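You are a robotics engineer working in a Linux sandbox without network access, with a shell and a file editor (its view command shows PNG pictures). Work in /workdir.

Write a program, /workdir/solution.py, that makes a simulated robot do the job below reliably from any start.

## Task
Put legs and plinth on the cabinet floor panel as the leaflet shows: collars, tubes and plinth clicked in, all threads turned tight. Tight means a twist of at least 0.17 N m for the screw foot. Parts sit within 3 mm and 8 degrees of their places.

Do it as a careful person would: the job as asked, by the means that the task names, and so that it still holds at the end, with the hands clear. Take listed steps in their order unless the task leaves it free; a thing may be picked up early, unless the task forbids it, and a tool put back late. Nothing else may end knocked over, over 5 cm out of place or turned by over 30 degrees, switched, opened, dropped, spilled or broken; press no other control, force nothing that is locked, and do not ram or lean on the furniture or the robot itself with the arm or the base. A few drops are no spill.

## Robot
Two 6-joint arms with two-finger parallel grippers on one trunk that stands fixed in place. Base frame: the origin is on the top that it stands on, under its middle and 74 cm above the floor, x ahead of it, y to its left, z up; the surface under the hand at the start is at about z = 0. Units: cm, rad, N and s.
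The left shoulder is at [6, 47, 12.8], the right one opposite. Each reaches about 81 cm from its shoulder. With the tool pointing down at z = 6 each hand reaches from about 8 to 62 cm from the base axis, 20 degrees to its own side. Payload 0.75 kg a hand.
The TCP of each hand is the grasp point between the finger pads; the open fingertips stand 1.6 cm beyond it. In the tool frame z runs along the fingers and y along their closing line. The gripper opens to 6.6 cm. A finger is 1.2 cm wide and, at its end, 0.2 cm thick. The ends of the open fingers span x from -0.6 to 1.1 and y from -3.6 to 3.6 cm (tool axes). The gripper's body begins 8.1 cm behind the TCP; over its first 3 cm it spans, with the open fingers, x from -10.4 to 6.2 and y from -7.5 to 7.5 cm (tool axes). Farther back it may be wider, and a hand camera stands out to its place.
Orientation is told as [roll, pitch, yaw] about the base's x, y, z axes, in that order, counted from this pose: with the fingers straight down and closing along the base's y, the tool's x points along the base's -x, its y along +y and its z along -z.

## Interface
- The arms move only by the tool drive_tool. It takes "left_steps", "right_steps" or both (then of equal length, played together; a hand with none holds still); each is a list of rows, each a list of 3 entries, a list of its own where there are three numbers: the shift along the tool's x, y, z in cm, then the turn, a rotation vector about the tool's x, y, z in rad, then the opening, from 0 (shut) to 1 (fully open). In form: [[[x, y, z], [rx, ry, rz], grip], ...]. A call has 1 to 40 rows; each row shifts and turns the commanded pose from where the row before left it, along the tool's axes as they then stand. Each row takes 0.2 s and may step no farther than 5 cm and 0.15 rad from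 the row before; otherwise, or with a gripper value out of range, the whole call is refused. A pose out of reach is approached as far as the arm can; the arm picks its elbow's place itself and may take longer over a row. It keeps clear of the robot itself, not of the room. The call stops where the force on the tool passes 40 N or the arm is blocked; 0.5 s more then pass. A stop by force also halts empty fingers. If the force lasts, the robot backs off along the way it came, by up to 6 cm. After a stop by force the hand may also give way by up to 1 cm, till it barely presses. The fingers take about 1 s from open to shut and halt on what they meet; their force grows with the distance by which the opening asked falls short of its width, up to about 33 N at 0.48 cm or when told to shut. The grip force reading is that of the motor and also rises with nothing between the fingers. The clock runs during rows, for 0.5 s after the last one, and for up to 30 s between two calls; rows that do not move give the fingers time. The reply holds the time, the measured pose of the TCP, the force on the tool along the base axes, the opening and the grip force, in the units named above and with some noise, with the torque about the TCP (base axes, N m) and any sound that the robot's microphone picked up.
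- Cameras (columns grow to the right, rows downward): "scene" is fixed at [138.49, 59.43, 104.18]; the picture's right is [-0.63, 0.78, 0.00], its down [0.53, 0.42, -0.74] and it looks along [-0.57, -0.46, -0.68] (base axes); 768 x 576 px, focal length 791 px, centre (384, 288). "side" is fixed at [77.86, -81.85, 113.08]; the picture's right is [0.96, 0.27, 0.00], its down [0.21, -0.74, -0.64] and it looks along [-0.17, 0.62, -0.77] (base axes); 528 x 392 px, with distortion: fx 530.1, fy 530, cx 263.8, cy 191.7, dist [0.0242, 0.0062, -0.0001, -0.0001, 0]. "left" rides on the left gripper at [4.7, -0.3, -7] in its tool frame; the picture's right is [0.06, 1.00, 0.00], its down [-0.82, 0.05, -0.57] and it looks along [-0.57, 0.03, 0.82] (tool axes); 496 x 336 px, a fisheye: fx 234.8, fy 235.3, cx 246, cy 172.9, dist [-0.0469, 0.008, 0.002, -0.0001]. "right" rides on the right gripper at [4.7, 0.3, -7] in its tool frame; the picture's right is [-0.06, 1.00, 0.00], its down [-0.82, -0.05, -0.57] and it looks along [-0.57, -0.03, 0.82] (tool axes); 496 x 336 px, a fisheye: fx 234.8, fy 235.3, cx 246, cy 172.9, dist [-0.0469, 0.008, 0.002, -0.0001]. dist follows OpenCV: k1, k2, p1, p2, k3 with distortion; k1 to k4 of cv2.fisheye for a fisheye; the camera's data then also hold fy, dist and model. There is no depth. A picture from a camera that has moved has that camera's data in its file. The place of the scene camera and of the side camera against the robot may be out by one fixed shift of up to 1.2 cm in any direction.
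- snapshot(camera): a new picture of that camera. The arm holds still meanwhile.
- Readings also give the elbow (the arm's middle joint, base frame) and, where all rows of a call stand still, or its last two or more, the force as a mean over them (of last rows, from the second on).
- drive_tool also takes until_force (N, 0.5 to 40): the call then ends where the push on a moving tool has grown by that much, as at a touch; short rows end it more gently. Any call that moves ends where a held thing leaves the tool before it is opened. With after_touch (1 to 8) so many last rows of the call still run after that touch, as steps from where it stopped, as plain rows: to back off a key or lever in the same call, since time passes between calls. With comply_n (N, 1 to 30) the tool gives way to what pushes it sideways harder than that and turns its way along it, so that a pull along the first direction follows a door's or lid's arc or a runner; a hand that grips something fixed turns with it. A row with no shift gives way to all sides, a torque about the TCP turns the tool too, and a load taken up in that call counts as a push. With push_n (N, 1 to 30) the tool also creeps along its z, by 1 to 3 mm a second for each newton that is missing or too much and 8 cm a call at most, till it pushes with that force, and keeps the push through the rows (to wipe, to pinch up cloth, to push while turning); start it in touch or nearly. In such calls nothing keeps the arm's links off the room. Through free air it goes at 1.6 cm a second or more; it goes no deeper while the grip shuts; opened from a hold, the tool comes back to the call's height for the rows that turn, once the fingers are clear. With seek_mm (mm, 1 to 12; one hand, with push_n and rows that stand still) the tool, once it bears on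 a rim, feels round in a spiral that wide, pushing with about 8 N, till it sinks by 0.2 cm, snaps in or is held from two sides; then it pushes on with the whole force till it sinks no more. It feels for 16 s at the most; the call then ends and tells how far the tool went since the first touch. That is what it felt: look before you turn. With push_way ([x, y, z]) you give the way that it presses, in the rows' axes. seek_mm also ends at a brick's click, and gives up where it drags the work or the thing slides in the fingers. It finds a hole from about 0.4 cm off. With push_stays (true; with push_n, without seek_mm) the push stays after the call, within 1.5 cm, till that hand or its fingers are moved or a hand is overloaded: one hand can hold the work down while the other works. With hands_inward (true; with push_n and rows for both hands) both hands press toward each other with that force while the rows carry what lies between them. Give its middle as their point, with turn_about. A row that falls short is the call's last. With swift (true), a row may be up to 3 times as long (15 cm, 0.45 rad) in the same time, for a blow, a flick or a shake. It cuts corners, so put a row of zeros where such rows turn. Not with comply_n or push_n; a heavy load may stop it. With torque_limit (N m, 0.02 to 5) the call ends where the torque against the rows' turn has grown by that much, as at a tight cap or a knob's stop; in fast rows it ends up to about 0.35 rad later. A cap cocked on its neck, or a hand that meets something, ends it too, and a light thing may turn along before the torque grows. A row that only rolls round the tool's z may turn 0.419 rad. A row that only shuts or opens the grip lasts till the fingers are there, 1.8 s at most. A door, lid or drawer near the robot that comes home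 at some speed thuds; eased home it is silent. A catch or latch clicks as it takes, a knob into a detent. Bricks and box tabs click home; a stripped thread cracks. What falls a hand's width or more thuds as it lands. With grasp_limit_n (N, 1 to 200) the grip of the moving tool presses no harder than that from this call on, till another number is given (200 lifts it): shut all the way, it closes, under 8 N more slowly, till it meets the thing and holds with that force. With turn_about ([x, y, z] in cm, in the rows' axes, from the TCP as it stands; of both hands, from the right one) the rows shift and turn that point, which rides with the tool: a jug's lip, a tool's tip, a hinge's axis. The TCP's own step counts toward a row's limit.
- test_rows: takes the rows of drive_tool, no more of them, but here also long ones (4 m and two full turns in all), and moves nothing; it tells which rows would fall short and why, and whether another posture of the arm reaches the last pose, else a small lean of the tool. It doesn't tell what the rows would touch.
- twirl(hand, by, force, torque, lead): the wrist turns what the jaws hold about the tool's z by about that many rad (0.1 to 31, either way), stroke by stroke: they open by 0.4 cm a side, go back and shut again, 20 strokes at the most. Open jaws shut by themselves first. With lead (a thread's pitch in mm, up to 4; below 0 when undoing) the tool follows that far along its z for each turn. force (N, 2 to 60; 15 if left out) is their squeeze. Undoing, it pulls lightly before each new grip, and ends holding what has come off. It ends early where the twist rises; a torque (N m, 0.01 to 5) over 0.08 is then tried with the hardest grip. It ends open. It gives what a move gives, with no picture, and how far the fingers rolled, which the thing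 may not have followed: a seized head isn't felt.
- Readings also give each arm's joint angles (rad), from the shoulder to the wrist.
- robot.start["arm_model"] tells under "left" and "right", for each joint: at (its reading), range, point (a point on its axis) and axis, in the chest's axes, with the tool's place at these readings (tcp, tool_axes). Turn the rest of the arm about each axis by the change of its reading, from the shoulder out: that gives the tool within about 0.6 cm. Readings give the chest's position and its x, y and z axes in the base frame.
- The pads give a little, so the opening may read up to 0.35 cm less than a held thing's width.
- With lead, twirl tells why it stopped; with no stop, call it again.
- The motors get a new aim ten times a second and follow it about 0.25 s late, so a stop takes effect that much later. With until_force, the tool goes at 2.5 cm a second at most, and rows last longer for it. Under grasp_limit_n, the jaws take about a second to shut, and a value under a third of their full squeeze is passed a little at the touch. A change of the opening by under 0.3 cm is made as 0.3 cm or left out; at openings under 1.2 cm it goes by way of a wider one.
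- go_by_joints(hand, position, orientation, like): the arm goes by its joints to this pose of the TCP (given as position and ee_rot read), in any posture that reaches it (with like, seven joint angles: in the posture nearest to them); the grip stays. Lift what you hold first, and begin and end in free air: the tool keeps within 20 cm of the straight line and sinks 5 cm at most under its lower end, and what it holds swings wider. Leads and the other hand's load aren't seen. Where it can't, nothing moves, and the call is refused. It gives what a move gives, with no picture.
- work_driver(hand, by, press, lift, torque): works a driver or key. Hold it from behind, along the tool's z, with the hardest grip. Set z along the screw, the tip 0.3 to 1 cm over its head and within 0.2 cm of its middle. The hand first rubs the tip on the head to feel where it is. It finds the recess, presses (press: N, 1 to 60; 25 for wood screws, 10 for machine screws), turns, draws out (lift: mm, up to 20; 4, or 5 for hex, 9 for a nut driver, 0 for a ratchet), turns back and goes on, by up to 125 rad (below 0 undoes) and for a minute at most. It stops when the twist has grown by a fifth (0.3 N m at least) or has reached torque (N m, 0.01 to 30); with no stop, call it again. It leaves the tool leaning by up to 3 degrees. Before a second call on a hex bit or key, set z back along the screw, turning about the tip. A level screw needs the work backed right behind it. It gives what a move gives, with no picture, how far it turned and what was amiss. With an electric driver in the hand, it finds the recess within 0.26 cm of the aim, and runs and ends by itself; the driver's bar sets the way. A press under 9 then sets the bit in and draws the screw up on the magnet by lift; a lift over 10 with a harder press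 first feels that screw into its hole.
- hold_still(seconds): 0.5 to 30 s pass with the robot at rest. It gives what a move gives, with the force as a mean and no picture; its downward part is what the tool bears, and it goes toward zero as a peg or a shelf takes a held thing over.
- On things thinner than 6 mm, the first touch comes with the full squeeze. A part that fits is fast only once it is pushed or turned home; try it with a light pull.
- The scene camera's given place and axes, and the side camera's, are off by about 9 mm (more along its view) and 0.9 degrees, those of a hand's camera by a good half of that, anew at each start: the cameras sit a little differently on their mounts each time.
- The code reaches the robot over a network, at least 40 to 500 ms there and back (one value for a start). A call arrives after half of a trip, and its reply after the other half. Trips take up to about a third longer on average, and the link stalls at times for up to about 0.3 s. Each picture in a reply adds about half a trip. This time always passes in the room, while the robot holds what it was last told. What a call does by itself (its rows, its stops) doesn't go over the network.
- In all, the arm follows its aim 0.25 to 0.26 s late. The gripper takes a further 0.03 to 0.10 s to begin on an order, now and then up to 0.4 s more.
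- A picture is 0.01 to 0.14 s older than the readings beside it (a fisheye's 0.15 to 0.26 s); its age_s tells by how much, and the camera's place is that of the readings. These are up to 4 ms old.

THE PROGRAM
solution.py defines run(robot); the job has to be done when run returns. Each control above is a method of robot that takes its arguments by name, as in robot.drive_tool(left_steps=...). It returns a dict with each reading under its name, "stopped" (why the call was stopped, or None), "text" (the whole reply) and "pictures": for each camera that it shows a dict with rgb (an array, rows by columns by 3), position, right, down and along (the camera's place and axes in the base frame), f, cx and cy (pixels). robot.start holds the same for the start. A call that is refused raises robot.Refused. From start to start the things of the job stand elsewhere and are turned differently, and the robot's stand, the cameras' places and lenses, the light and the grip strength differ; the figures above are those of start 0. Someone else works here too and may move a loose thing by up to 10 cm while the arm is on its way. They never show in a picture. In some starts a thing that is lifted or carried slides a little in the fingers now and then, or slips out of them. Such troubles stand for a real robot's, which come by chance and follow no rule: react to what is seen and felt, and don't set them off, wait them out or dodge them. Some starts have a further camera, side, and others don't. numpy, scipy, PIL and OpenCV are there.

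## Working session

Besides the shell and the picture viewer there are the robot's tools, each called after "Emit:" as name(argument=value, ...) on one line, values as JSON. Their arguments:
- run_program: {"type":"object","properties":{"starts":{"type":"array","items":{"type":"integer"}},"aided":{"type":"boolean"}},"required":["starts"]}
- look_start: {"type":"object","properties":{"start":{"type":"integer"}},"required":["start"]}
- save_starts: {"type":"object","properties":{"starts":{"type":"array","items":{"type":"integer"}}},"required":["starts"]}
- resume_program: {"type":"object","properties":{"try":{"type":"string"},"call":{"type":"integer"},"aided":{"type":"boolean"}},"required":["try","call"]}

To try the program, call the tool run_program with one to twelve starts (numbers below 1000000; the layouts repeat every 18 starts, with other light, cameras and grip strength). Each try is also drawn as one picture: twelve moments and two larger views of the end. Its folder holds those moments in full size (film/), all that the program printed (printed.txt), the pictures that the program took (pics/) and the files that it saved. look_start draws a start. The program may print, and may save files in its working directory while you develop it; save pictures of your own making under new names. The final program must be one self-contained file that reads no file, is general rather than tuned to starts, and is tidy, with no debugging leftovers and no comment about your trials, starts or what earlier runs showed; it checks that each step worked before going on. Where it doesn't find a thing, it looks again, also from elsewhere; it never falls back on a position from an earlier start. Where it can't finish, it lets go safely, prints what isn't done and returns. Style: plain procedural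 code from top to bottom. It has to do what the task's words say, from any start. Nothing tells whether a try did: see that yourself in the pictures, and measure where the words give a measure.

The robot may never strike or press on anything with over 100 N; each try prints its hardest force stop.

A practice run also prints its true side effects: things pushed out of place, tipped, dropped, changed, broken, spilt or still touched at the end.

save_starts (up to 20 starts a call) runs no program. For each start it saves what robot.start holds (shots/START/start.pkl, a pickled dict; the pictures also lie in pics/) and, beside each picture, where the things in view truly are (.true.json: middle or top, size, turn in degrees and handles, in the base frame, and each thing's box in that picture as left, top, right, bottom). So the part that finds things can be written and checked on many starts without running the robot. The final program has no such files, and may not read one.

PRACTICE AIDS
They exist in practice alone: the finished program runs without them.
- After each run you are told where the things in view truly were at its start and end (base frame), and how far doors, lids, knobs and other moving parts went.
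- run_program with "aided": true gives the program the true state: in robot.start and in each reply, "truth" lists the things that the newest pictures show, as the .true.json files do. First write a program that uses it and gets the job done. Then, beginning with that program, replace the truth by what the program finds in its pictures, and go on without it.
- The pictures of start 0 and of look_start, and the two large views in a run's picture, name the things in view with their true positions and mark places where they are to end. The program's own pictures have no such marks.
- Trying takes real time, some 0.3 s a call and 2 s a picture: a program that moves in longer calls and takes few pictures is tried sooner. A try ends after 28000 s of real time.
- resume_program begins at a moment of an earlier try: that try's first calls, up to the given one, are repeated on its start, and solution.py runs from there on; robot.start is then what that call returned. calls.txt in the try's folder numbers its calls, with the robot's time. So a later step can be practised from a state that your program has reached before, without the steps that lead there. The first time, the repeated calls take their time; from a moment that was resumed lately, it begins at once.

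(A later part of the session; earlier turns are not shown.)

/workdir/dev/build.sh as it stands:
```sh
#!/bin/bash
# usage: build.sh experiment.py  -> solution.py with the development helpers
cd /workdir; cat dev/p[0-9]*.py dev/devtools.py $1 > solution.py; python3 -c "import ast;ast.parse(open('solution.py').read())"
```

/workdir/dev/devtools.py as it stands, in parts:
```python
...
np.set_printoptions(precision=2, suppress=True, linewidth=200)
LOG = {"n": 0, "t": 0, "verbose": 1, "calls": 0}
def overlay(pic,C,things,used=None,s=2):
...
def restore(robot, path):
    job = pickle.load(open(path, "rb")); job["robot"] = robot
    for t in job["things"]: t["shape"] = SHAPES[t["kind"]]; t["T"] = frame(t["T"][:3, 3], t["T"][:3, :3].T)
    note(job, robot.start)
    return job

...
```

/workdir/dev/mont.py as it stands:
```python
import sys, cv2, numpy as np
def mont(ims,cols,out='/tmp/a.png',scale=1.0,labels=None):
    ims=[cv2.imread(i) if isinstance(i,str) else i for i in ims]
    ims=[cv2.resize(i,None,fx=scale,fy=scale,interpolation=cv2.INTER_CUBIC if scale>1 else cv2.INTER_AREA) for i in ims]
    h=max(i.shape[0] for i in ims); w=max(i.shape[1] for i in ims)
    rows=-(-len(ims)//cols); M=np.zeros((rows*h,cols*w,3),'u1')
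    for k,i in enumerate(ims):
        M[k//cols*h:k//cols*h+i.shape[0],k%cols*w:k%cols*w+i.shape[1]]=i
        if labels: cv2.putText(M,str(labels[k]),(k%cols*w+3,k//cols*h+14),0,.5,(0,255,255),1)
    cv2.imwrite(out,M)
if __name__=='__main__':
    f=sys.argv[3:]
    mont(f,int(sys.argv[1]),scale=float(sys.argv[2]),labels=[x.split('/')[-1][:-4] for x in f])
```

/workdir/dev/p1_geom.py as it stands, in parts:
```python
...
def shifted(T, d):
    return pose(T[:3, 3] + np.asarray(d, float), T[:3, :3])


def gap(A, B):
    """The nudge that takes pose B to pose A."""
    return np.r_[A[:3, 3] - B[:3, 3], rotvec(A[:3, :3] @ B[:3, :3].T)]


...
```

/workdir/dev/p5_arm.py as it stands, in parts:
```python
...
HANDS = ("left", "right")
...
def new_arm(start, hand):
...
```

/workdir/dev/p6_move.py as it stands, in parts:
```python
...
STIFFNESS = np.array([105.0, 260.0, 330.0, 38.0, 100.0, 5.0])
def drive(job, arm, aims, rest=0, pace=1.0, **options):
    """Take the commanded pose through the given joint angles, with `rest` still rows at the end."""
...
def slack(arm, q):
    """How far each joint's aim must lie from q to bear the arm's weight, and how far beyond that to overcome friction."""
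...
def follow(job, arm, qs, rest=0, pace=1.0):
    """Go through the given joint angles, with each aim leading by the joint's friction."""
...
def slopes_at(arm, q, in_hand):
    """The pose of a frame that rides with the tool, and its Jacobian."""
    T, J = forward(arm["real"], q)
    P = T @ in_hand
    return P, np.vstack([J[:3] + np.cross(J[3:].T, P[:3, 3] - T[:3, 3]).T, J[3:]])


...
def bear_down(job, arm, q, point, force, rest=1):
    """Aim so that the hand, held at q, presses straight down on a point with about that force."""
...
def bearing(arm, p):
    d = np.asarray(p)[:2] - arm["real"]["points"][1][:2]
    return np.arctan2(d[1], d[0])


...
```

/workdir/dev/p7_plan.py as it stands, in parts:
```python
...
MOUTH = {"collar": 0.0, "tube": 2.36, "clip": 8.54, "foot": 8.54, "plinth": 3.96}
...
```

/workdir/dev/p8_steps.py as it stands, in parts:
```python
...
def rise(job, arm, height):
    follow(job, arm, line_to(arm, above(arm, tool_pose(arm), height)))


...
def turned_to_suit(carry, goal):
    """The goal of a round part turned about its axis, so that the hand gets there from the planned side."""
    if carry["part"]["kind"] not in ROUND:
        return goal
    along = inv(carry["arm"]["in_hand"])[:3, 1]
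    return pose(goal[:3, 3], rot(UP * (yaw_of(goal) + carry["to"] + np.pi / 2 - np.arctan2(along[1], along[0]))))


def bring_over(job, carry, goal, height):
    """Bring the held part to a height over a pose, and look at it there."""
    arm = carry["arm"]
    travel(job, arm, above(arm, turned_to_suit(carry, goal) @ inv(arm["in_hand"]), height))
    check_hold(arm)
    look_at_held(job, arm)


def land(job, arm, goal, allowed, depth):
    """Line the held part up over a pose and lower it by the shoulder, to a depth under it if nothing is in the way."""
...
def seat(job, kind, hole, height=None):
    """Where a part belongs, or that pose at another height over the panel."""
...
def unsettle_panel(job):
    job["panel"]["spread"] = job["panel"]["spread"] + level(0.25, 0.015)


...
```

```bash
cd /workdir; cat > dev/summ.py <<'E'
import sys,re,os
for d in sys.argv[1:]:
    f=d+'/log.txt' if os.path.exists(d+'/log.txt') else d+'/printed.txt'
    print('==',d); line=''
    for l in open(f):
        l=l.rstrip()
        if l.startswith('CARRY'):
            if line: print(line)
            m=re.match(r'CARRY t=(\S+) (\w+) (\w+) \[(.*?)\] -> \[(.*?)\].*tilt\': ([\d.]+)',l)
            line=f"{float(m[1]):5.0f} {m[2][0]} {m[3]:6s} ->({','.join(f'{float(x):.0f}' for x in m[5].split()[:2])}) t{m[6]}"
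        elif l.startswith('  took'): line+=' w'+l.split()[2]
        elif l.startswith('  landed'):
            v=[float(x) for x in l.split('[')[1].strip(']').split()]; line+=f' L({v[0]*10:.1f},{v[1]*10:.1f},{v[2]*10:.0f})'
        elif l.startswith('  pressed'):
            m=re.findall(r'\[(.*?)\]',l); line+=' P'+l.split()[1]+':'+(m[-1].split(',')[-1].strip()[:4] if len(m)>1 else '?')
        elif l.startswith('  refit'):
            v=[float(x) for x in re.findall(r'\[(.*?)\]',l)[1].split()]; w=[float(x) for x in re.findall(r'\[(.*?)\]',l)[2].split()]
            if max(map(abs,v))>.25 or max(map(abs,w))>2: line+=f' SLID{v}{w}'
        elif l.startswith('SETBACK') or 'MOVED' in l: line+=' !!'+l.strip()
        elif 'stopped in' in l: line+=' STOP'
        elif 'heard' in l and 'snap' not in l: line+=' '+l[l.index('heard'):]
    print(line)
E
python3 dev/summ.py runs/018_start{12,3,7,1,2,4} | grep -v "clip" | cut -c1-330; python3 dev/mont.py 2 0.75 runs/018_start12/ov/110_look.jpg runs/018_start12/ov/111_look.jpg runs/018_start3/ov/099_look.jpg $(ls runs/018_start3/ov/*refit.jpg | tail -1)
```

```text
== runs/018_start12
   24 r collar ->(54,0) t0.6 w4.13 L(-2.7,1.4,-0)
   58 l collar ->(65,19) t0.6 w4.13 L(0.7,0.7,-2) L(-0.3,-0.2,-8) P1:14.9
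  110 r tube   ->(43,-31) t0.2 w3.24 L(-1.3,-3.2,1)
  161 r collar ->(54,1) t0.6 !!SETBACK a collar is not where it was seen !!MOVED collar [ 58.9  -29.54   2.58] [61.5, -31.0, 2.6] yaw 89.0 tilt 0
  175 r collar ->(54,1) t0.6 w4.06 L(-1.3,-1.0,0)
  208 l collar ->(56,19) t0.6 w4.15 L(-1.0,0.8,-6) P1:26.2
  258 r tube   ->(60,-31) t0.2 w3.24 L(0.3,0.1,0)
  308 r collar ->(65,-8) t0.8 w4.18 L(0.4,-1.6,-0) L(0.1,0.1,-5) P1:9.44
  362 r tube   ->(53,-28) t0.3 w3.29 L(-1.6,-2.6,1)
  401 r collar ->(56,-8) t0.6 w4.18 L(0.5,-0.3,-4) P1:17.8
  440 r tube   ->(52,0) t0.6 w3.24 L(-0.5,-0.6,1)
  473 l tube   ->(65,19) t0.6 w3.24 L(-2.3,0.8,-12) P1:23.2
  520 r tube   ->(65,-8) t0.8 w3.29 L(0.2,0.5,-6) P1:25.5
  570 r tube   ->(51,0) t0.6 w3.24 L(-0.2,-1.8,1)
  602 l tube   ->(55,19) t0.6 w3.24 L(-1.6,0.4,-11) P1:19.7
  647 r tube   ->(55,-8) t0.5 w3.19 L(-0.6,0.9,-2) L(1.5,0.1,-2) L(-0.2,1.2,-2) L(-0.3,-0.5,-1) L(2.0,1.6,-0) L(-0.6,0.8,-2) L(-0.1,0.7,-2) L(0.7,1.2,-2) L(0.6,-1.4,0) L(1.3,-0.4,-7) P1:15.8
== runs/018_start3
   23 r collar ->(52,0) t0.5 w4.13 L(0.3,-0.4,-0)
   54 l collar ->(65,19) t0.5 w4.06 L(-1.2,-1.0,-0) L(0.5,0.5,-4) P1:16.3
  104 r tube   ->(43,-31) t0.2 w3.28 L(-0.3,-0.7,1)
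  154 r collar ->(52,1) t0.5 w4.06 L(0.4,-0.7,0)
  184 l collar ->(56,19) t0.5 w4.13 L(0.7,0.5,-6) P1:24.2
  228 r tube   ->(60,-31) t0.2 w3.24 L(-0.8,-2.0,0)
  275 r collar ->(65,-8) t0.8 w4.17 L(0.3,0.5,-3) L(0.7,0.5,0) L(3.8,0.2,1) L(2.1,1.7,-1) L(0.2,-1.4,-8) P1:25.0
  370 r tube   ->(53,-28) t0.3 w3.28 L(0.5,-0.8,1)
  406 r collar ->(55,-8) t0.6 w4.17 L(0.0,0.4,-8) P1:32.5
  448 r tube   ->(52,-2) t0.5 w3.28 SLID[0.16, 0.19, 0.13][3.1, -0.6, 0.0] L(0.9,-0.5,1)
  479 l tube   ->(65,19) t0.6 w3.24 L(-0.6,0.5,-7) P1:21.3
  521 r tube   ->(65,-8) t0.8 w3.28 L(-0.3,-0.3,-17) P1:14.8
  565 r tube   ->(51,-2) t0.5 w3.24 L(1.1,-0.1,1)
  595 l tube   ->(56,19) t0.6 w3.24 L(-1.0,1.1,-8) P1:23.0
  636 r tube   ->(55,-8) t0.5 w3.2 L(1.6,2.4,0) L(0.4,1.1,-6) P1:15.2
== runs/018_start7
   22 r collar ->(52,-2) t0.5 w4.16 L(-1.9,0.9,0)
   53 l collar ->(65,19) t0.6 w4.19 L(-0.1,0.6,-2) L(0.1,0.7,-8) P1:23.1
  105 r tube   ->(43,-31) t0.2 w3.26 L(-1.7,-0.7,1)
  153 r collar ->(52,-1) t0.5 w4.06 L(-2.1,-1.5,-0)
  180 l collar ->(56,19) t0.6 w4.13 L(-0.1,0.3,-4) P1:19.6
  225 r tube   ->(60,-31) t0.2 w3.26 L(-1.2,-1.4,1)
  270 r collar ->(65,-8) t0.8 w4.19 L(-0.1,0.0,-2) L(0.1,0.1,-7) P1:14.1
  318 r tube   ->(50,-21) t0.3 w3.26 L(-2.3,-1.1,1)
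  354 r collar ->(56,-8) t0.7 w4.19 L(1.2,1.1,-1) L(-0.3,1.1,-2) L(-0.0,1.0,-1) L(0.5,1.0,-1) L(0.1,1.7,-0) L(1.5,0.8,-1) L(-1.2,-1.1,-4) P1:14.2
  454 r tube   ->(52,0) t0.6 w3.26 L(-4.3,-0.2,4)
  487 l tube   ->(65,19) t0.6 w3.2 L(0.5,-0.0,-6) P1:26.5
  535 r tube   ->(65,-8) t0.9 w3.26 L(0.1,-0.0,-1) L(-1.9,2.1,0) L(-0.0,0.0,1) L(0.5,1.5,0) L(0.4,0.3,2) L(1.8,-0.8,3) L(-0.6,1.5,4) L(1.1,0.9,4) L(-1.6,-1.2,1) L(-1.2,-0.4,1) !!SETBACK a tube does not go into its seat
== runs/018_start1
   25 r collar ->(56,0) t0.7 w4.14 L(-3.0,0.2,3)
   64 l collar ->(65,19) t0.7 w4.14 L(0.1,0.2,-6) P1:15.1
  107 r tube   ->(43,-31) t0.2 w3.26 L(1.4,1.0,1)
  157 r collar ->(54,1) t0.6 w4.07 L(-1.4,-0.8,1)
  185 l collar ->(56,19) t0.6 w4.14 L(0.5,0.3,-5) P1:28.1
  235 r tube   ->(60,-31) t0.3 w3.29 L(-1.3,0.4,1)
  277 r collar ->(65,-8) t0.8 w4.14 L(0.0,0.2,-8) P1:17.4
  317 r collar ->(56,-8) t0.7 w4.14 SLID[0.01, 0.35, 0.12][0.3, -0.2, -0.0] L(1.1,1.7,-1) L(-0.6,-0.4,-0) L(-1.1,0.6,-6) P1:17.9
  392 r tube   ->(52,1) t0.6 w3.26 SLID[0.06, 0.02, 0.32][1.2, -0.1, -0.0] L(-0.0,-2.5,3)
  425 l tube   ->(65,19) t0.6 w3.26 L(-1.0,1.1,-11) P1:19.4
  465 r tube   ->(65,-8) t0.8 w3.29 L(3.0,-0.3,0) L(0.5,-0.6,-1) L(1.5,-0.2,1) L(1.0,0.8,-6) P1:24.2
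  542 r tube   ->(52,0) t0.6 w3.18 L(-0.9,-2.6,2)
  573 l tube   ->(55,19) t0.6 w3.26 L(-0.8,1.5,-4) P1:21.5
  618 r tube   ->(56,-8) t0.5 w3.26 L(1.2,0.5,-8) P1:16.5
== runs/018_start2
   22 r collar ->(56,-2) t0.7 w4.14 L(-0.6,0.8,-0)
   57 l collar ->(65,19) t0.8 w4.05 L(1.2,-1.0,-1) L(-0.5,0.9,-8) P1:16.7
  110 r tube   ->(46,-31) t0.2 w3.26 L(-0.6,0.9,2)
  157 r collar ->(52,-1) t0.5 w4.18 L(1.1,-1.7,-0)
  187 l collar ->(56,19) t0.6 w4.16 L(-1.0,0.7,-8) P1:26.0
  231 r tube   ->(57,-31) t0.3 w3.28 L(0.7,-1.0,1)
  269 r collar ->(65,-8) t0.8 w4.18 L(-0.3,0.1,-8) P1:14.7
  308 r tube   ->(60,-24) t0.3 w3.28 STOP !!SETBACK the right hand has no proper hold of a tube !!MOVED tube [ 60.44 -24.01   8.35] [43.0, -20.2, 5.0] yaw 83.0 tilt 0
  349 r collar ->(56,-8) t0.6 w4.14 L(-0.4,-0.5,-5) P1:17.6
  393 r tube   ->(52,-2) t0.6 w3.26 L(-2.4,0.6,1)
  422 l tube   ->(65,19) t0.7 w3.2 SLID[-0.06, 0.04, -0.42][0.4, -0.3, -0.0] L(1.8,-1.2,0) L(0.2,-0.7,-4) P1:34.0
  479 r tube   ->(65,-8) t0.9 w3.28 L(0.3,1.3,-2) L(2.2,0.1,0) L(-0.6,-0.1,-2) L(0.4,-2.2,-8) P1:33.0
  565 r tube   ->(52,-1) t0.6 w3.2 L(-0.8,0.0,1)
  593 l tube   ->(56,19) t0.7 w3.26 L(-0.3,0.8,-2) L(0.4,0.1,-2) L(1.0,-0.9,0) L(-0.3,1.0,-3) L(-0.0,-1.0,-2) L(-0.4,0.8,-2) L(-1.9,-0.8,-2) L(0.7,-0.3,-0) L(0.9,1.2,0) L(1.2,-1.3,-3) !!SETBACK a tube does not go into its seat
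== runs/018_start4
   21 r collar ->(52,0) t0.6 w4.14 L(-0.0,0.1,0)
   51 l collar ->(65,19) t0.5 w4.15 L(0.6,-0.2,-7) P1:20.2
   92 r tube   ->(43,-31) t0.2 w3.27 L(-0.9,-0.6,1)
  137 r collar ->(52,0) t0.6 w4.06 L(0.1,0.3,1)
  163 l collar ->(56,19) t0.5 w4.19 L(-0.0,0.2,-4) P1:18.8
  200 r tube   ->(60,-31) t0.2 w3.25 L(-1.5,-0.1,1)
  243 r collar ->(65,-8) t0.8 w4.19 L(-0.1,-0.5,-2) L(-1.3,1.2,-0) L(-1.1,-0.0,-6) P1:21.1
  305 r tube   ->(53,-28) t0.3 w3.29 L(-1.1,0.8,2)
  339 r collar ->(56,-8) t0.7 w4.14 L(0.4,-0.1,-5) P1:27.1
  375 r tube   ->(52,0) t0.6 w3.25 L(-1.0,-1.1,1)
  402 l tube   ->(65,19) t0.6 w3.25 L(-1.1,0.1,-6) P1:20.0
  443 r tube   ->(65,-8) t0.9 w3.29 L(0.1,0.2,-3) L(0.6,0.8,-1) L(-1.2,-0.7,-8) P1:20.4
  502 r tube   ->(52,2) t0.7 w3.25 L(0.8,-1.0,2)
  532 l tube   ->(56,19) t0.5 w3.27 L(2.3,0.4,2) L(-1.1,-0.2,-5) P1:23.1
  579 r tube   ->(56,-8) t0.5 w3.19 L(0.2,-0.0,-3) L(1.2,0.3,-1) L(2.8,0.0,1) L(1.6,0.8,-3) L(0.4,1.8,-1) L(0.7,-0.5,-1) L(0.7,0.1,-2) L(-1.2,0.2,-0) L(-1.0,1.5,-8) P1:25.6
```

View /tmp/a.png

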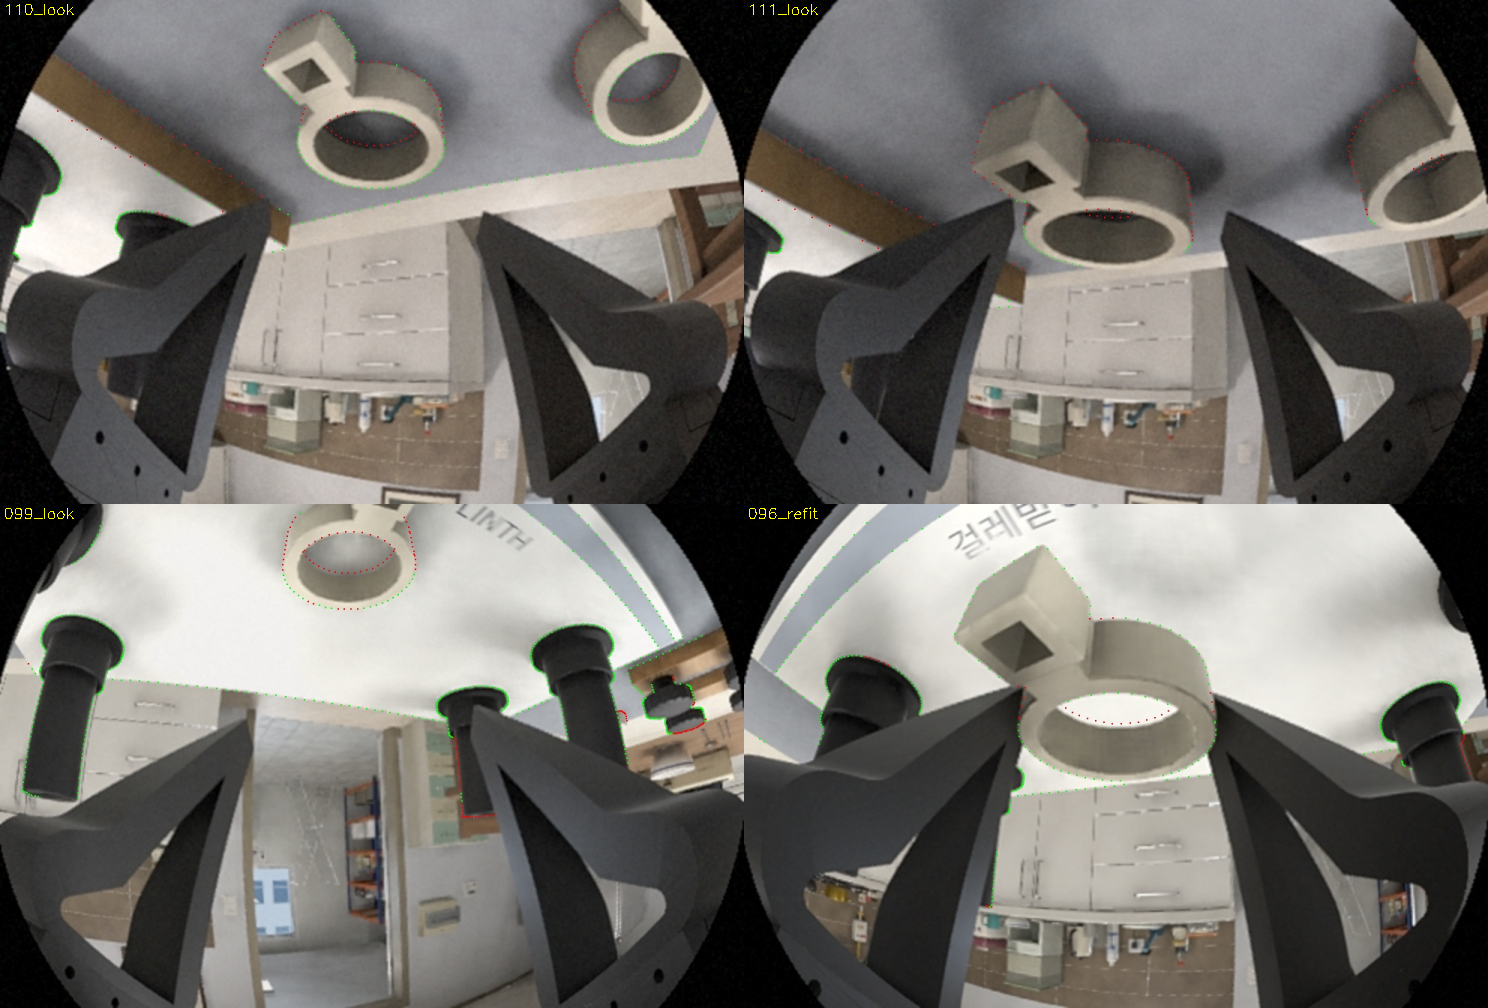

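```bash
cd /workdir; grep -n "CHECKPOINT tube" runs/018_start{12,7,2,4}/printed.txt | grep _0; grep -A14 "CHECKPOINT tube1_0" runs/018_start7/printed.txt | cut -c1-120; python3 dev/mont.py 2 0.75 runs/018_start7/ov/079_look.jpg runs/018_start7/ov/094_refit.jpg runs/018_start2/ov/099_look.jpg runs/018_start2/ov/100_refit.jpg
```

```text
runs/018_start12/printed.txt:190:CHECKPOINT tube3_0 t 498.1
runs/018_start12/printed.txt:212:CHECKPOINT tube1_0 t 544.0
runs/018_start12/printed.txt:249:CHECKPOINT tube2_0 t 627.3
runs/018_start12/printed.txt:270:CHECKPOINT tube0_0 t 670.2
runs/018_start7/printed.txt:219:CHECKPOINT tube3_0 t 509.3
runs/018_start7/printed.txt:244:CHECKPOINT tube1_0 t 563.0
runs/018_start2/printed.txt:179:CHECKPOINT tube3_0 t 446.8
runs/018_start2/printed.txt:209:CHECKPOINT tube1_0 t 507.0
runs/018_start2/printed.txt:265:CHECKPOINT tube2_0 t 614.9
runs/018_start4/printed.txt:178:CHECKPOINT tube3_0 t 421.3
runs/018_start4/printed.txt:202:CHECKPOINT tube1_0 t 464.7
runs/018_start4/printed.txt:247:CHECKPOINT tube2_0 t 552.3
runs/018_start4/printed.txt:275:CHECKPOINT tube0_0 t 598.8
CHECKPOINT tube1_0 t 563.0
    trim [0.39 0.05 0.  ] [ 0.3 -0.5 -0.3]
    trim [-0.08  0.04 -0.  ] [ 0.3  0.4 -0.1]
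    trim [ 0.01 -0.16  0.  ] [-0.5 -0.2  0.3]
    trim [-0.05  0.1  -0.  ] [0.2 0.2 0.2]
    trim [ 0.04 -0.06  0.  ] [-0.2 -0.1  0.3]
    trim [-0.06 -0.01 -0.  ] [-0.   0.2  0.3]
  landed tube [ 0.01 -0.   -0.09  0.   -0.   -0.  ]
  look #81 t=575.2 seen [180. 156.] change [-0.03  0.    0.  ] [ 0.  0. -0.]
  refit #82 t=575.2 seen [67. 55.] change [-0.02 -0.01 -0.  ] [ 0.   0.2 -0. ]
    trim [0.31 0.17 0.  ] [ 0.4 -0.4 -0.2]
    trim [-0.02  0.08 -0.  ] [-0.2  0.4  0.3]
    trim [ 0.05 -0.02  0.  ] [-0.5  0.2  0.3]
  landed tube [-0.19  0.21  0.05  0.02  0.   -0.  ]
  look #83 t=584.4 seen [179. 156.] change [-0.02  0.    0.  ] [-0. -0. -0.]
```

View /tmp/a.png

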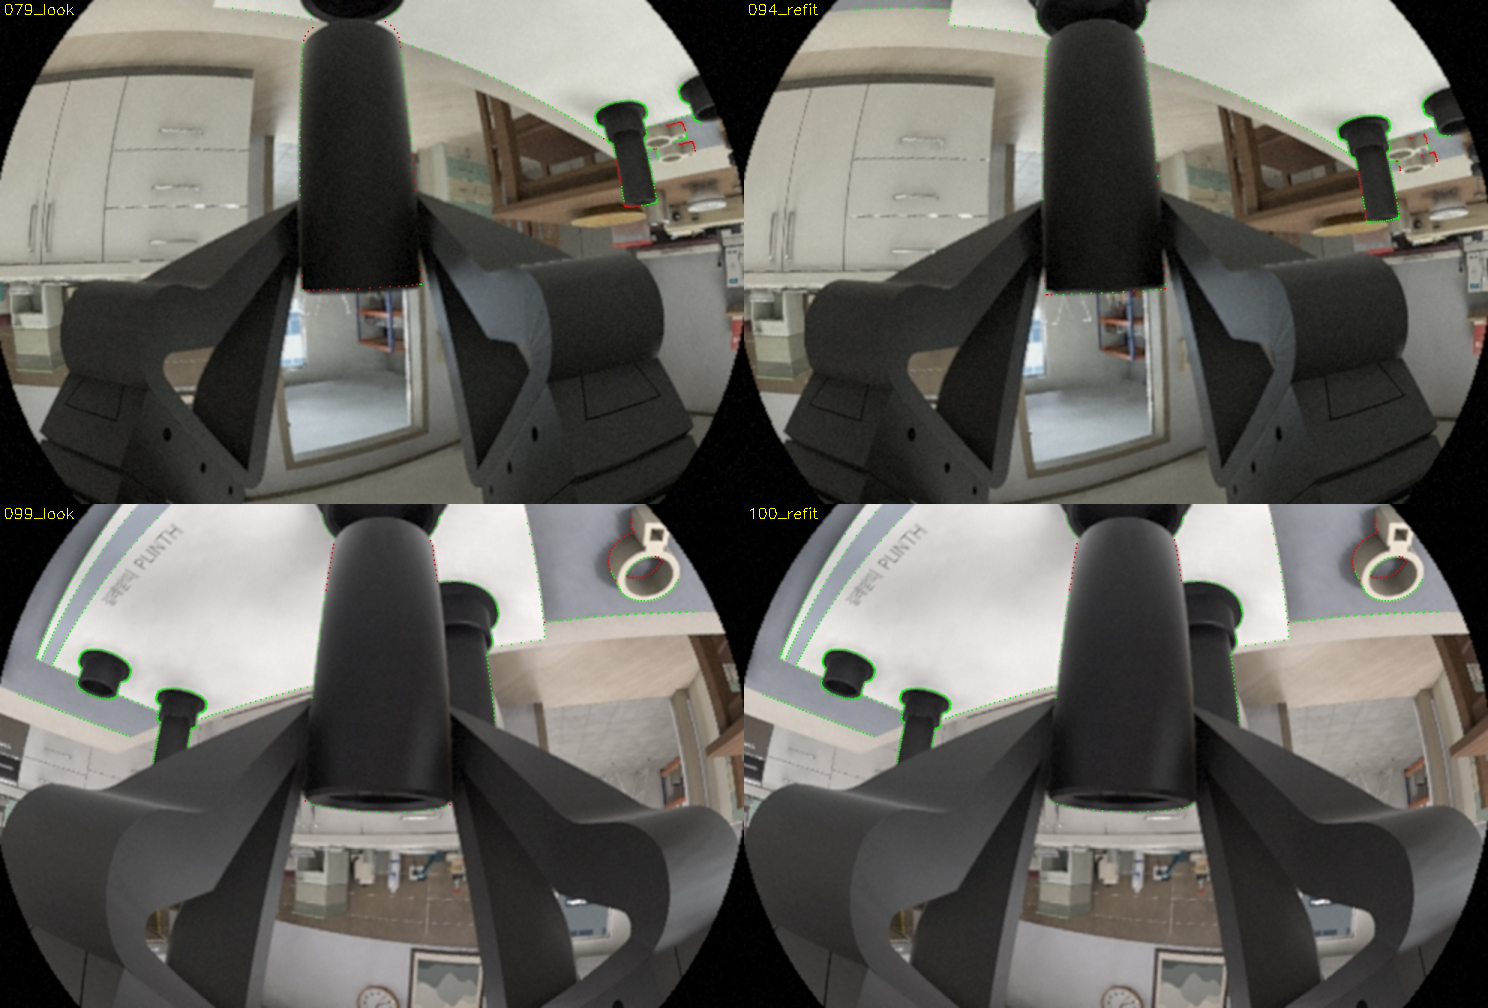

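```bash
cd /workdir; cat > dev/an12.py <<'E'
import sys,glob
exec(''.join(open(f).read() for f in sorted(glob.glob('/workdir/dev/p[0-6]*.py'))+['/workdir/dev/devtools.py']))
from plot import *
for st in (12,3,7,1,2,4):
    F=pickle.load(open(f'/workdir/runs/018_start{st}/follow.pkl','rb'))
    s=pickle.load(open(f'/workdir/shots/{st}/start.pkl','rb'))
    for hand in HANDS:
        arm=new_arm(s,hand)
        R=[f for f in F if f['hand']==hand and f['step']]
        lag=np.array([f['aim']-f['q']-slack(arm,f['q'])[0] for f in R]); way=np.array([f['way'] for f in R]); fr=np.array([slack(arm,f['q'])[1] for f in R])
        out=''
        for j in range(6):
            p,m=lag[way[:,j]>0,j],lag[way[:,j]<0,j]
            sd=lambda v:1.48*np.median(np.abs(v-np.median(v)))
            out+=f' | {1e3*np.median(p):5.1f}±{1e3*sd(p):.1f} {1e3*np.median(m):5.1f}±{1e3*sd(m):.1f}'
        print(st,hand[0],len(R),out, round(fr[:,1].mean()*1e3))
E
cd dev; python3 an12.py; grep -c . ../runs/018_start2/printed.txt; grep -B8 -A6 "stopped in" ../runs/018_start2/printed.txt | cut -c1-260
```

```text
12 l 60  |   2.7±2.0   1.2±2.4 |  21.5±2.7 -24.4±6.2 |  14.8±5.2   0.4±5.0 |  -1.3±5.2  -2.4±3.6 |  -0.6±5.0  -7.4±5.2 |   2.2±5.2   4.2±7.2 23
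12 r 122  |   1.5±2.1  -1.7±1.7 |  26.7±3.5 -19.9±4.3 |   9.3±5.2  -4.1±6.3 |   3.8±2.3   0.0±5.2 |  -4.7±6.3 -10.2±5.1 |   1.5±5.4  -2.6±4.7 22
3 l 50  |   2.0±2.1  -0.8±2.3 |  25.8±4.1 -21.9±4.4 |   4.8±7.6  -6.8±13.9 |  -0.1±2.6  -1.4±3.0 |   2.3±5.5  -2.0±9.3 |   1.2±3.3   0.0±7.1 23
3 r 117  |   2.4±2.3  -1.3±2.6 |  21.2±5.0 -21.2±5.5 |  14.6±7.0   0.2±7.2 |   0.6±3.2  -2.6±3.7 |  -3.5±6.4 -10.0±7.8 |   2.5±5.8   0.3±5.3 22
7 l 33  |   1.9±0.5  -2.0±1.4 |  25.9±3.1 -19.7±3.2 |   5.5±4.6  -9.7±6.5 |  -0.4±2.1  -0.9±4.2 |   5.1±3.6   0.4±6.6 |  -0.5±4.4  -0.9±3.9 23
7 r 119  |   1.9±1.6  -0.2±1.3 |  29.7±6.0 -14.5±5.9 |   4.0±6.8 -17.0±14.1 |  -0.6±4.3  -3.0±5.9 |   8.5±9.2  -0.1±6.2 |   5.2±7.6   1.3±4.4 23
1 l 62  |   1.7±2.6  -3.0±1.2 |  22.6±2.5 -21.9±3.8 |  12.1±6.2   2.8±4.8 |   3.5±5.2   2.0±1.7 |  -3.6±3.9  -7.6±3.9 |  -1.6±3.6  -4.8±6.2 23
1 r 97  |   3.3±1.9   1.4±3.1 |  24.0±4.9 -21.9±5.5 |  10.1±6.2  -1.8±7.8 |  -6.3±8.4  -9.5±7.8 |  -2.7±4.6  -7.9±5.3 |  10.8±7.4   9.3±8.5 22
2 l 70  |   1.2±2.2  -0.8±1.6 |  23.1±4.3 -19.2±4.5 |  10.4±6.9  -5.5±5.8 |   1.6±4.9  -2.7±6.7 |   1.8±5.8  -1.5±6.4 |   6.2±8.2   0.6±4.5 23
2 r 88  |   0.2±2.3  -0.3±2.1 |  22.2±4.1 -17.2±7.5 |  12.4±4.4  -5.6±6.0 |   2.1±4.9  -1.3±4.2 |   0.1±5.4  -4.7±4.0 |   3.4±5.7  -1.3±6.2 22
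4 l 65  |   2.1±1.5  -0.3±1.6 |  26.8±3.9 -17.1±2.8 |   3.9±4.5  -8.2±3.5 |   1.2±4.9  -0.5±3.6 |   1.5±4.1  -3.4±2.1 |   1.0±3.7  -1.6±5.4 23
4 r 125  |   1.3±1.5  -1.5±1.4 |  24.7±6.3 -16.7±5.1 |   3.3±11.5 -15.5±11.1 |   1.1±3.0  -1.0±2.7 |   8.3±6.6  -0.1±9.6 |   0.3±5.4  -2.3±4.5 23
333
  pressed 1 [ 0.02 -0.02  0.04] [0.68, 0.36, 14.77]
CHECKPOINT before_collar0 t 309.7
CARRY t=308.5 right tube [ 43.34 -20.45   0.9 ] -> [ 60.2  -24.25   0.9 ] {'cost': 0.09, 'tilt': 0.3, 'from': 0.65, 'to': 0.52}
  look #42 t=327.8 seen [454. 415.] change [-0.02  0.02  0.04] [-0. -0. -0.]
  look #43 t=330.5 seen [442. 381.] change [-0.01  0.03 -0.02] [-0.  0. -0.]
  look #44 t=333.1 seen [380. 333.] change [-0.01 -0.01 -0.03] [0. 0. 0.]
    trim [-0.02 -0.09 -0.19] [-0.1  0.4 -0.2]
  took tube 3.28 [72. 58.] [ 2.21 -0.16  7.05]
  drive t 337.8 [ 43.12 -20.31  12.66] F [5.3, 4.2, 3.1] w 0.0 stopped in row 6 (right hand): the held thing left the tool; the commanded pose is now the []
SETBACK the right hand has no proper hold of a tube
   recover: width 0.0 at [ 60.34 -23.9   11.66]
   MOVED tube [ 60.44 -24.01   8.35] [43.0, -20.2, 5.0] yaw 83.0 tilt 0
CHECKPOINT before_collar0 t 350.2
CARRY t=348.7 right collar [ 51.14 -20.51   0.9 ] -> [55.76 -8.08  1.7 ] {'cost': 1.51, 'tilt': 0.6, 'from': 1.7, 'to': 0.65}
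  look #45 t=354.9 seen [463. 368.] change [ 0.04  0.01 -0.03] [0.  0.1 0.1]
```

```bash
cd /workdir; python3 - <<'E'
s=open('dev/devtools.py').read()
s=s.replace('LOG = {"n": 0','''import builtins
def print(*a):
    with open("log.txt", "a") as f: builtins.print(*a, file=f)
LOG = {"n": 0''')
open('dev/devtools.py','w').write(s)
E
cat > dev/cp.sh <<'E'
#!/bin/bash
# cp.sh run name -> call number of that checkpoint
f=runs/$1/log.txt; [ -f $f ] || f=runs/$1/printed.txt
for t in $(grep "CHECKPOINT $2 " $f | awk '{print $4}'); do grep " $t s hold_still" runs/$1/calls.txt; done
E
chmod +x dev/cp.sh; dev/cp.sh 018_start7 tube1_0; dev/cp.sh 018_start2 tube2_0;  dev/cp.sh 018_start12 tube0_0; dev/cp.sh 018_start12 before_clip0
cat > dev/e9.py <<'E'
def run(robot):
    kind, hole = "tube", 1
    job = restore(robot, f"/workdir/runs/018_start7/cp_{kind}{hole}_0.pkl"); carry = job["carry"]
    arm, part = carry["arm"], carry["part"]; LOG["verbose"] = 0
    b = bearing(arm, part["T"][:3, 3]); r, t = np.array([np.cos(b), np.sin(b), 0]), np.array([-np.sin(b), np.cos(b), 0])
    def state(what, reply=None):
        g = gap(part["T"], entry)
        print(f"   {what:8s} r {10*g[:3]@r:5.1f} t {10*g[:3]@t:5.1f} z {10*g[2]:5.1f}", np.degrees(g[3:5]).round(1), reply and reply[arm["hand"] + "_ft_force"])
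        return g[2] < -0.45
    for dr, dt in [(0, 0), (1.5, 0), (-1.5, 0), (3, 0), (-3, 0), (0, 2), (0, -2), (0, 0), (-1.5, 0), (-4.5, 0), (1.5, 0), (0, 3.5), (0, -3.5), (0, 0)]:
        bring_over(job, carry, seat(job, kind, hole, MOUTH[kind]), 2)
        entry = turned_to_suit(carry, seat(job, kind, hole, MOUTH[kind]))
        print("TRY", dr, dt, job["panel"]["T"][:2, 3])
        land(job, arm, shifted(entry, .1 * (dr * r + dt * t)), np.array([0.08, 0.08, 0.08, 0.02, 0.02, 0.1]), 0.6)
        unsettle_panel(job)
        J = slopes_at(arm, arm["q"], arm["in_hand"])[1]
        done = state("landed")
        for k in range(2):
            if not done: done = state("push", drive(job, arm, [arm["aim"] - J[2] * 4 / 100 / STIFFNESS], 2))
        if not done:
            a0 = arm["aim"].copy()
            done = state("wiggle", drive(job, arm, [a0 + np.array([0, 0, 0, .025 * np.cos(p), .015 * np.sin(p), 0]) for p in np.arange(16) * np.pi / 4] + [a0], 2))
        if job["snaps"] > 5 + 1: break
        bear_down(job, arm, arm["q"], entry[:3, 3], 0, 0)
        rise(job, arm, entry[2, 3] + 1.5 - part["T"][2, 3])
E
dev/build.sh dev/e9.py; python3 -c "
import pickle;print(pickle.load(open('runs/018_start7/cp_tube1_0.pkl','rb'))['snaps'])"
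```

```text
324 563.0 s hold_still
350 614.9 s hold_still
359 670.2 s hold_still
441 789.5 s hold_still
453 817.4 s hold_still
464 842.0 s hold_still
475 867.6 s hold_still
5
```

Emit:
resume_program(try="018_start7", call=324, aided=true)

```text
start 7: the program ran to its end; ended at 786 s after 155 calls; force stops 0; side effects: leg tube1 is still touched; picture: runs/019_start7/film.png
truly, at the start (base frame, cm): plinth clip middle [63.5, 31.7, 1.7], turned 90.0 degrees; plinth clip middle [63.5, 40.7, 1.7], turned 90.0 degrees; leg collar middle [66.7, -20.5, 2.6], turned 90.0 degrees; leg tube middle [66.7, -29.5, 5.0], turned 90.0 degrees; screw foot middle [52.5, 31.7, 3.0], turned 90.0 degrees; leg collar middle [58.9, -29.5, 2.6], turned 90.0 degrees; leg tube middle [58.9, -20.5, 5.0], turned 90.0 degrees; screw foot middle [43.8, 31.7, 3.0], turned 90.0 degrees; leg collar middle [51.1, -20.5, 2.6], turned 90.0 degrees; leg tube middle [51.1, -29.5, 5.0], turned 90.0 degrees; screw foot middle [52.5, 40.7, 3.0], turned 90.0 degrees; leg collar middle [43.3, -29.5, 2.6], turned 90.0 degrees; leg tube middle [43.3, -20.5, 5.0], turned 90.0 degrees; screw foot middle [43.8, 40.7, 3.0], turned 90.0 degrees; plinth middle [42.9, 5.5, 5.5], turned 90.0 degrees; leg leaflet middle [20.1, 9.1, 13.3], turned 94.0 degrees
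truly, at the end (base frame, cm): plinth clip middle [63.5, 31.7, 1.7], turned 90.0 degrees; plinth clip middle [63.5, 40.7, 1.7], turned 90.0 degrees; leg collar middle [55.4, -8.1, 3.4], turned 127.0 degrees; leg tube middle [66.7, -29.5, 5.0], turned 90.0 degrees; screw foot middle [52.5, 31.7, 3.0], turned 90.0 degrees; leg collar middle [55.6, 18.9, 3.4], turned 158.0 degrees; leg tube middle [64.9, -8.2, 10.7], turned 104.0 degrees; screw foot middle [43.8, 31.7, 3.0], turned 90.0 degrees; leg collar middle [64.9, -8.2, 3.4], turned 97.0 degrees; leg tube middle [65.1, 18.8, 7.2], turned 142.0 degrees; screw foot middle [52.5, 40.7, 3.0], turned 90.0 degrees; leg collar middle [65.1, 18.8, 3.4], turned 157.0 degrees; leg tube middle [60.2, -31.4, 5.0], turned 67.0 degrees; screw foot middle [43.8, 40.7, 3.0], turned 90.0 degrees; plinth middle [42.9, 5.5, 5.5], turned 90.0 degrees; cabinet floor panel middle [59.0, 5.4, 1.8], turned 90.0 degrees
```

```bash
cd /workdir; grep -v -e "  look" -e "  refit" -e "landed tube" runs/019_start7/log.txt | cut -c1-110
```

```text
TRY 0 0 [59.2   5.44]
   landed   r  -0.4 t  -1.4 z   0.2 [-0.5 -0.2] None
   push     r  -0.7 t  -0.3 z  -1.6 [-0.3  0.1] [0.5, 1.2, 5.7]
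   push     r  -4.1 t   0.3 z -16.2 [-1.   1.4] [3.0, 2.3, 5.2]
TRY 1.5 0 [59.2   5.45]
   landed   r   4.3 t   0.3 z   3.5 [ 0.5 -0.9] None
   push     r   4.3 t   0.3 z   3.4 [ 0.5 -0.9] [-10.3, -6.5, 4.4]
   push     r   3.9 t   0.2 z   3.3 [ 0.4 -0.8] [5.2, 2.3, 11.9]
   wiggle   r   4.2 t  -0.0 z   3.2 [ 0.6 -0.7] [-13.0, -9.6, 5.7]
TRY -1.5 0 [59.19  5.45]
   landed   r  -0.6 t   1.2 z   3.8 [ 0.4 -0.2] None
   push     r  -1.5 t   0.4 z   0.1 [0.1 0.1] [0.3, 0.8, 8.2]
   push     r  -3.6 t   0.7 z -10.5 [-0.3  1. ] [7.7, 4.5, 6.1]
TRY 3 0 [59.1   5.39]
   landed   r   5.1 t   1.6 z   6.3 [ 0.9 -0.7] None
   push     r   5.3 t   1.6 z   6.3 [ 0.8 -0.7] [-19.0, -13.9, 1.9]
   push     r   5.3 t   1.5 z   6.1 [ 0.9 -0.7] [-6.5, -5.8, 10.0]
   wiggle   r   6.5 t   0.2 z   6.0 [ 1.  -0.6] [-5.8, -5.2, 12.0]
TRY -3 0 [59.09  5.38]
   landed   r  -1.7 t   0.6 z   3.9 [ 0.4 -0.8] None
   push     r  -2.7 t   1.0 z   2.0 [ 0.2 -0.5] [3.2, 2.0, 12.1]
   push     r  -4.2 t   1.3 z  -6.2 [-0.3  0.1] [4.8, 3.5, 11.5]
TRY 0 2 [59.07  5.4 ]
   landed   r   2.0 t   5.3 z   7.8 [ 0.7 -0.5] None
   push     r   2.2 t   5.2 z   7.8 [ 0.7 -0.7] [6.7, 5.2, 12.5]
   push     r   2.4 t   4.9 z   7.6 [ 1.2 -0.3] [-8.9, -7.7, 9.1]
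   wiggle   r   2.4 t   3.5 z   6.9 [ 0.9 -0.2] [-2.4, -3.1, 11.1]
TRY 0 -2 [59.09  5.39]
   landed   r   0.9 t  -2.9 z   7.2 [ 0.3 -0.4] None
   push     r   1.1 t  -3.0 z   7.2 [ 0.2 -0.5] [-10.5, -5.2, 9.3]
   push     r   0.9 t  -2.8 z   7.0 [-0.2 -0.6] [-20.2, -11.7, 7.9]
   wiggle   r   1.8 t  -1.2 z   6.1 [-0.1 -0.6] [-15.4, -9.3, 7.7]
TRY 0 0 [59.08  5.39]
   landed   r  -0.0 t   0.7 z   0.9 [0.1 0.2] None
   push     r  -1.1 t   0.8 z  -0.6 [0.2 0.6] [-6.2, -4.8, 5.5]
   push     r  -4.2 t   0.8 z -14.4 [-0.7  1.6] [3.4, 1.6, 5.4]
TRY -1.5 0 [59.    5.34]
   landed   r  -2.8 t   1.7 z   1.7 [0.4 0.3] None
   push     r  -4.5 t   1.1 z  -7.2 [-0.2  1. ] [-20.8, -13.6, -2.4]
TRY -4.5 0 [59.    5.34]
   landed   r  -4.5 t  -0.1 z  -0.3 [-0.4 -0.4] None
   push     r  -6.1 t   1.0 z  -7.5 [-0.6  0.3] [-21.7, -12.9, -2.9]
TRY 1.5 0 [58.98  5.31]
   landed   r   1.6 t  -1.3 z   1.1 [0.1 0.2] None
   push     r   2.0 t  -1.2 z   1.0 [0.1 0. ] [9.1, 6.8, 14.2]
   push     r   2.0 t  -1.1 z   0.9 [-0. -0.] [-14.7, -9.5, 8.5]
   wiggle   r   1.8 t   0.3 z  -0.0 [0.2 0.4] [16.0, 11.8, 21.7]
TRY 0 3.5 [58.99  5.31]
   landed   r   2.5 t   5.2 z   1.5 [ 0.6 -0.3] None
   push     r   3.0 t   4.8 z   1.2 [ 0.9 -0.4] [-10.1, -6.9, 5.4]
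   push     r   2.7 t   4.6 z   1.2 [ 1.  -0.4] [-8.0, -5.0, 6.7]
   wiggle   r   2.3 t   1.8 z  -0.1 [ 0.7 -0.1] [-12.8, -10.5, 7.7]
TRY 0 -3.5 [58.97  5.33]
   landed   r   1.1 t  -3.4 z   1.1 [0.1 0.1] None
   push     r   1.8 t  -3.4 z   0.9 [ 0.3 -0.1] [11.5, 9.2, 14.5]
   push     r   1.7 t  -3.4 z   0.9 [ 0.2 -0. ] [-13.4, -9.6, 8.2]
   wiggle   r   2.1 t  -0.8 z   0.5 [0.2 0.1] [13.8, 10.1, 17.7]
TRY 0 0 [59.02  5.33]
   landed   r   1.3 t  -0.8 z   0.7 [-0.2 -0.3] None
   push     r   1.0 t  -0.8 z   0.6 [-0.2 -0.2] [-9.8, -5.3, 5.5]
   push     r   1.2 t  -0.9 z   0.4 [-0.3 -0.2] [16.2, 10.8, 17.5]
   wiggle   r   2.1 t  -0.2 z   0.5 [ 0.  -0.3] [13.2, 9.2, 15.3]
```

```bash
cd /workdir; grep -e "  look" -e "  refit" runs/019_start7/log.txt | cut -c1-110 | head -20; python3 - <<'E'
import cv2,sys
sys.path.insert(0,'dev')
from mont import mont
mont([cv2.imread(f'runs/019_start7/ov/{n:03d}_refit.jpg')[:460,330:640] for n in (2,4,8,12,16)],5,scale=1.0,labels=[2,4,8,12,16])
E
```

```text
  look #1 t=564.9 seen [177. 153.] change [-0.02  0.01  0.  ] [ 0. -0. -0.]
  refit #2 t=564.9 seen [70. 59.] change [-0.01 -0.   -0.01] [0.1 0.1 0. ]
  look #3 t=576.9 seen [162. 131.] change [-0.01 -0.    0.01] [ 0. -0.  0.]
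  refit #4 t=576.9 seen [63. 48.] change [0.32 0.3  0.25] [ 2.1 -1.2 -0. ]
  look #5 t=597.6 seen [194. 161.] change [-0.02 -0.    0.  ] [ 0.  0. -0.]
  refit #6 t=597.6 seen [56. 39.] change [0.12 0.11 0.11] [ 1.  -0.5  0. ]
  look #7 t=609.5 seen [193. 170.] change [-0.01  0.    0.01] [-0. -0. -0.]
  refit #8 t=609.5 seen [58. 36.] change [0.09 0.12 0.17] [ 1.  -0.4  0. ]
  look #9 t=625.3 seen [193. 172.] change [ 0.   -0.    0.02] [ 0. -0.  0.]
  refit #10 t=625.3 seen [53. 28.] change [0.02 0.04 0.06] [ 0.5 -0.3 -0. ]
  look #11 t=638.2 seen [194. 170.] change [-0.01 -0.    0.  ] [-0. -0. -0.]
  refit #12 t=638.2 seen [52. 28.] change [0.03 0.01 0.03] [ 0.2 -0.3  0. ]
  look #13 t=656.4 seen [194. 173.] change [-0.01 -0.   -0.02] [-0.  0.  0.]
  refit #14 t=656.4 seen [55. 22.] change [ 0.1 -0.1  0. ] [-1.9 -1.7  0. ]
  look #15 t=672.7 seen [200. 175.] change [-0.01 -0.    0.01] [ 0. -0. -0.]
  refit #16 t=672.7 seen [69. 44.] change [ 0.05  0.08 -0.5 ] [ 1.5 -0.5 -0. ]
  look #17 t=688.9 seen [167. 142.] change [-0.  0. -0.] [-0. -0. -0.]
  refit #18 t=688.9 seen [72. 39.] change [0.09 0.07 0.01] [ 0.6 -0.8 -0. ]
  look #19 t=703.7 seen [157. 134.] change [-0.  0.  0.] [-0. -0.  0.]
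  refit #20 t=703.7 seen [74. 34.] change [0.01 0.07 0.04] [ 0.8  0.1 -0. ]
```

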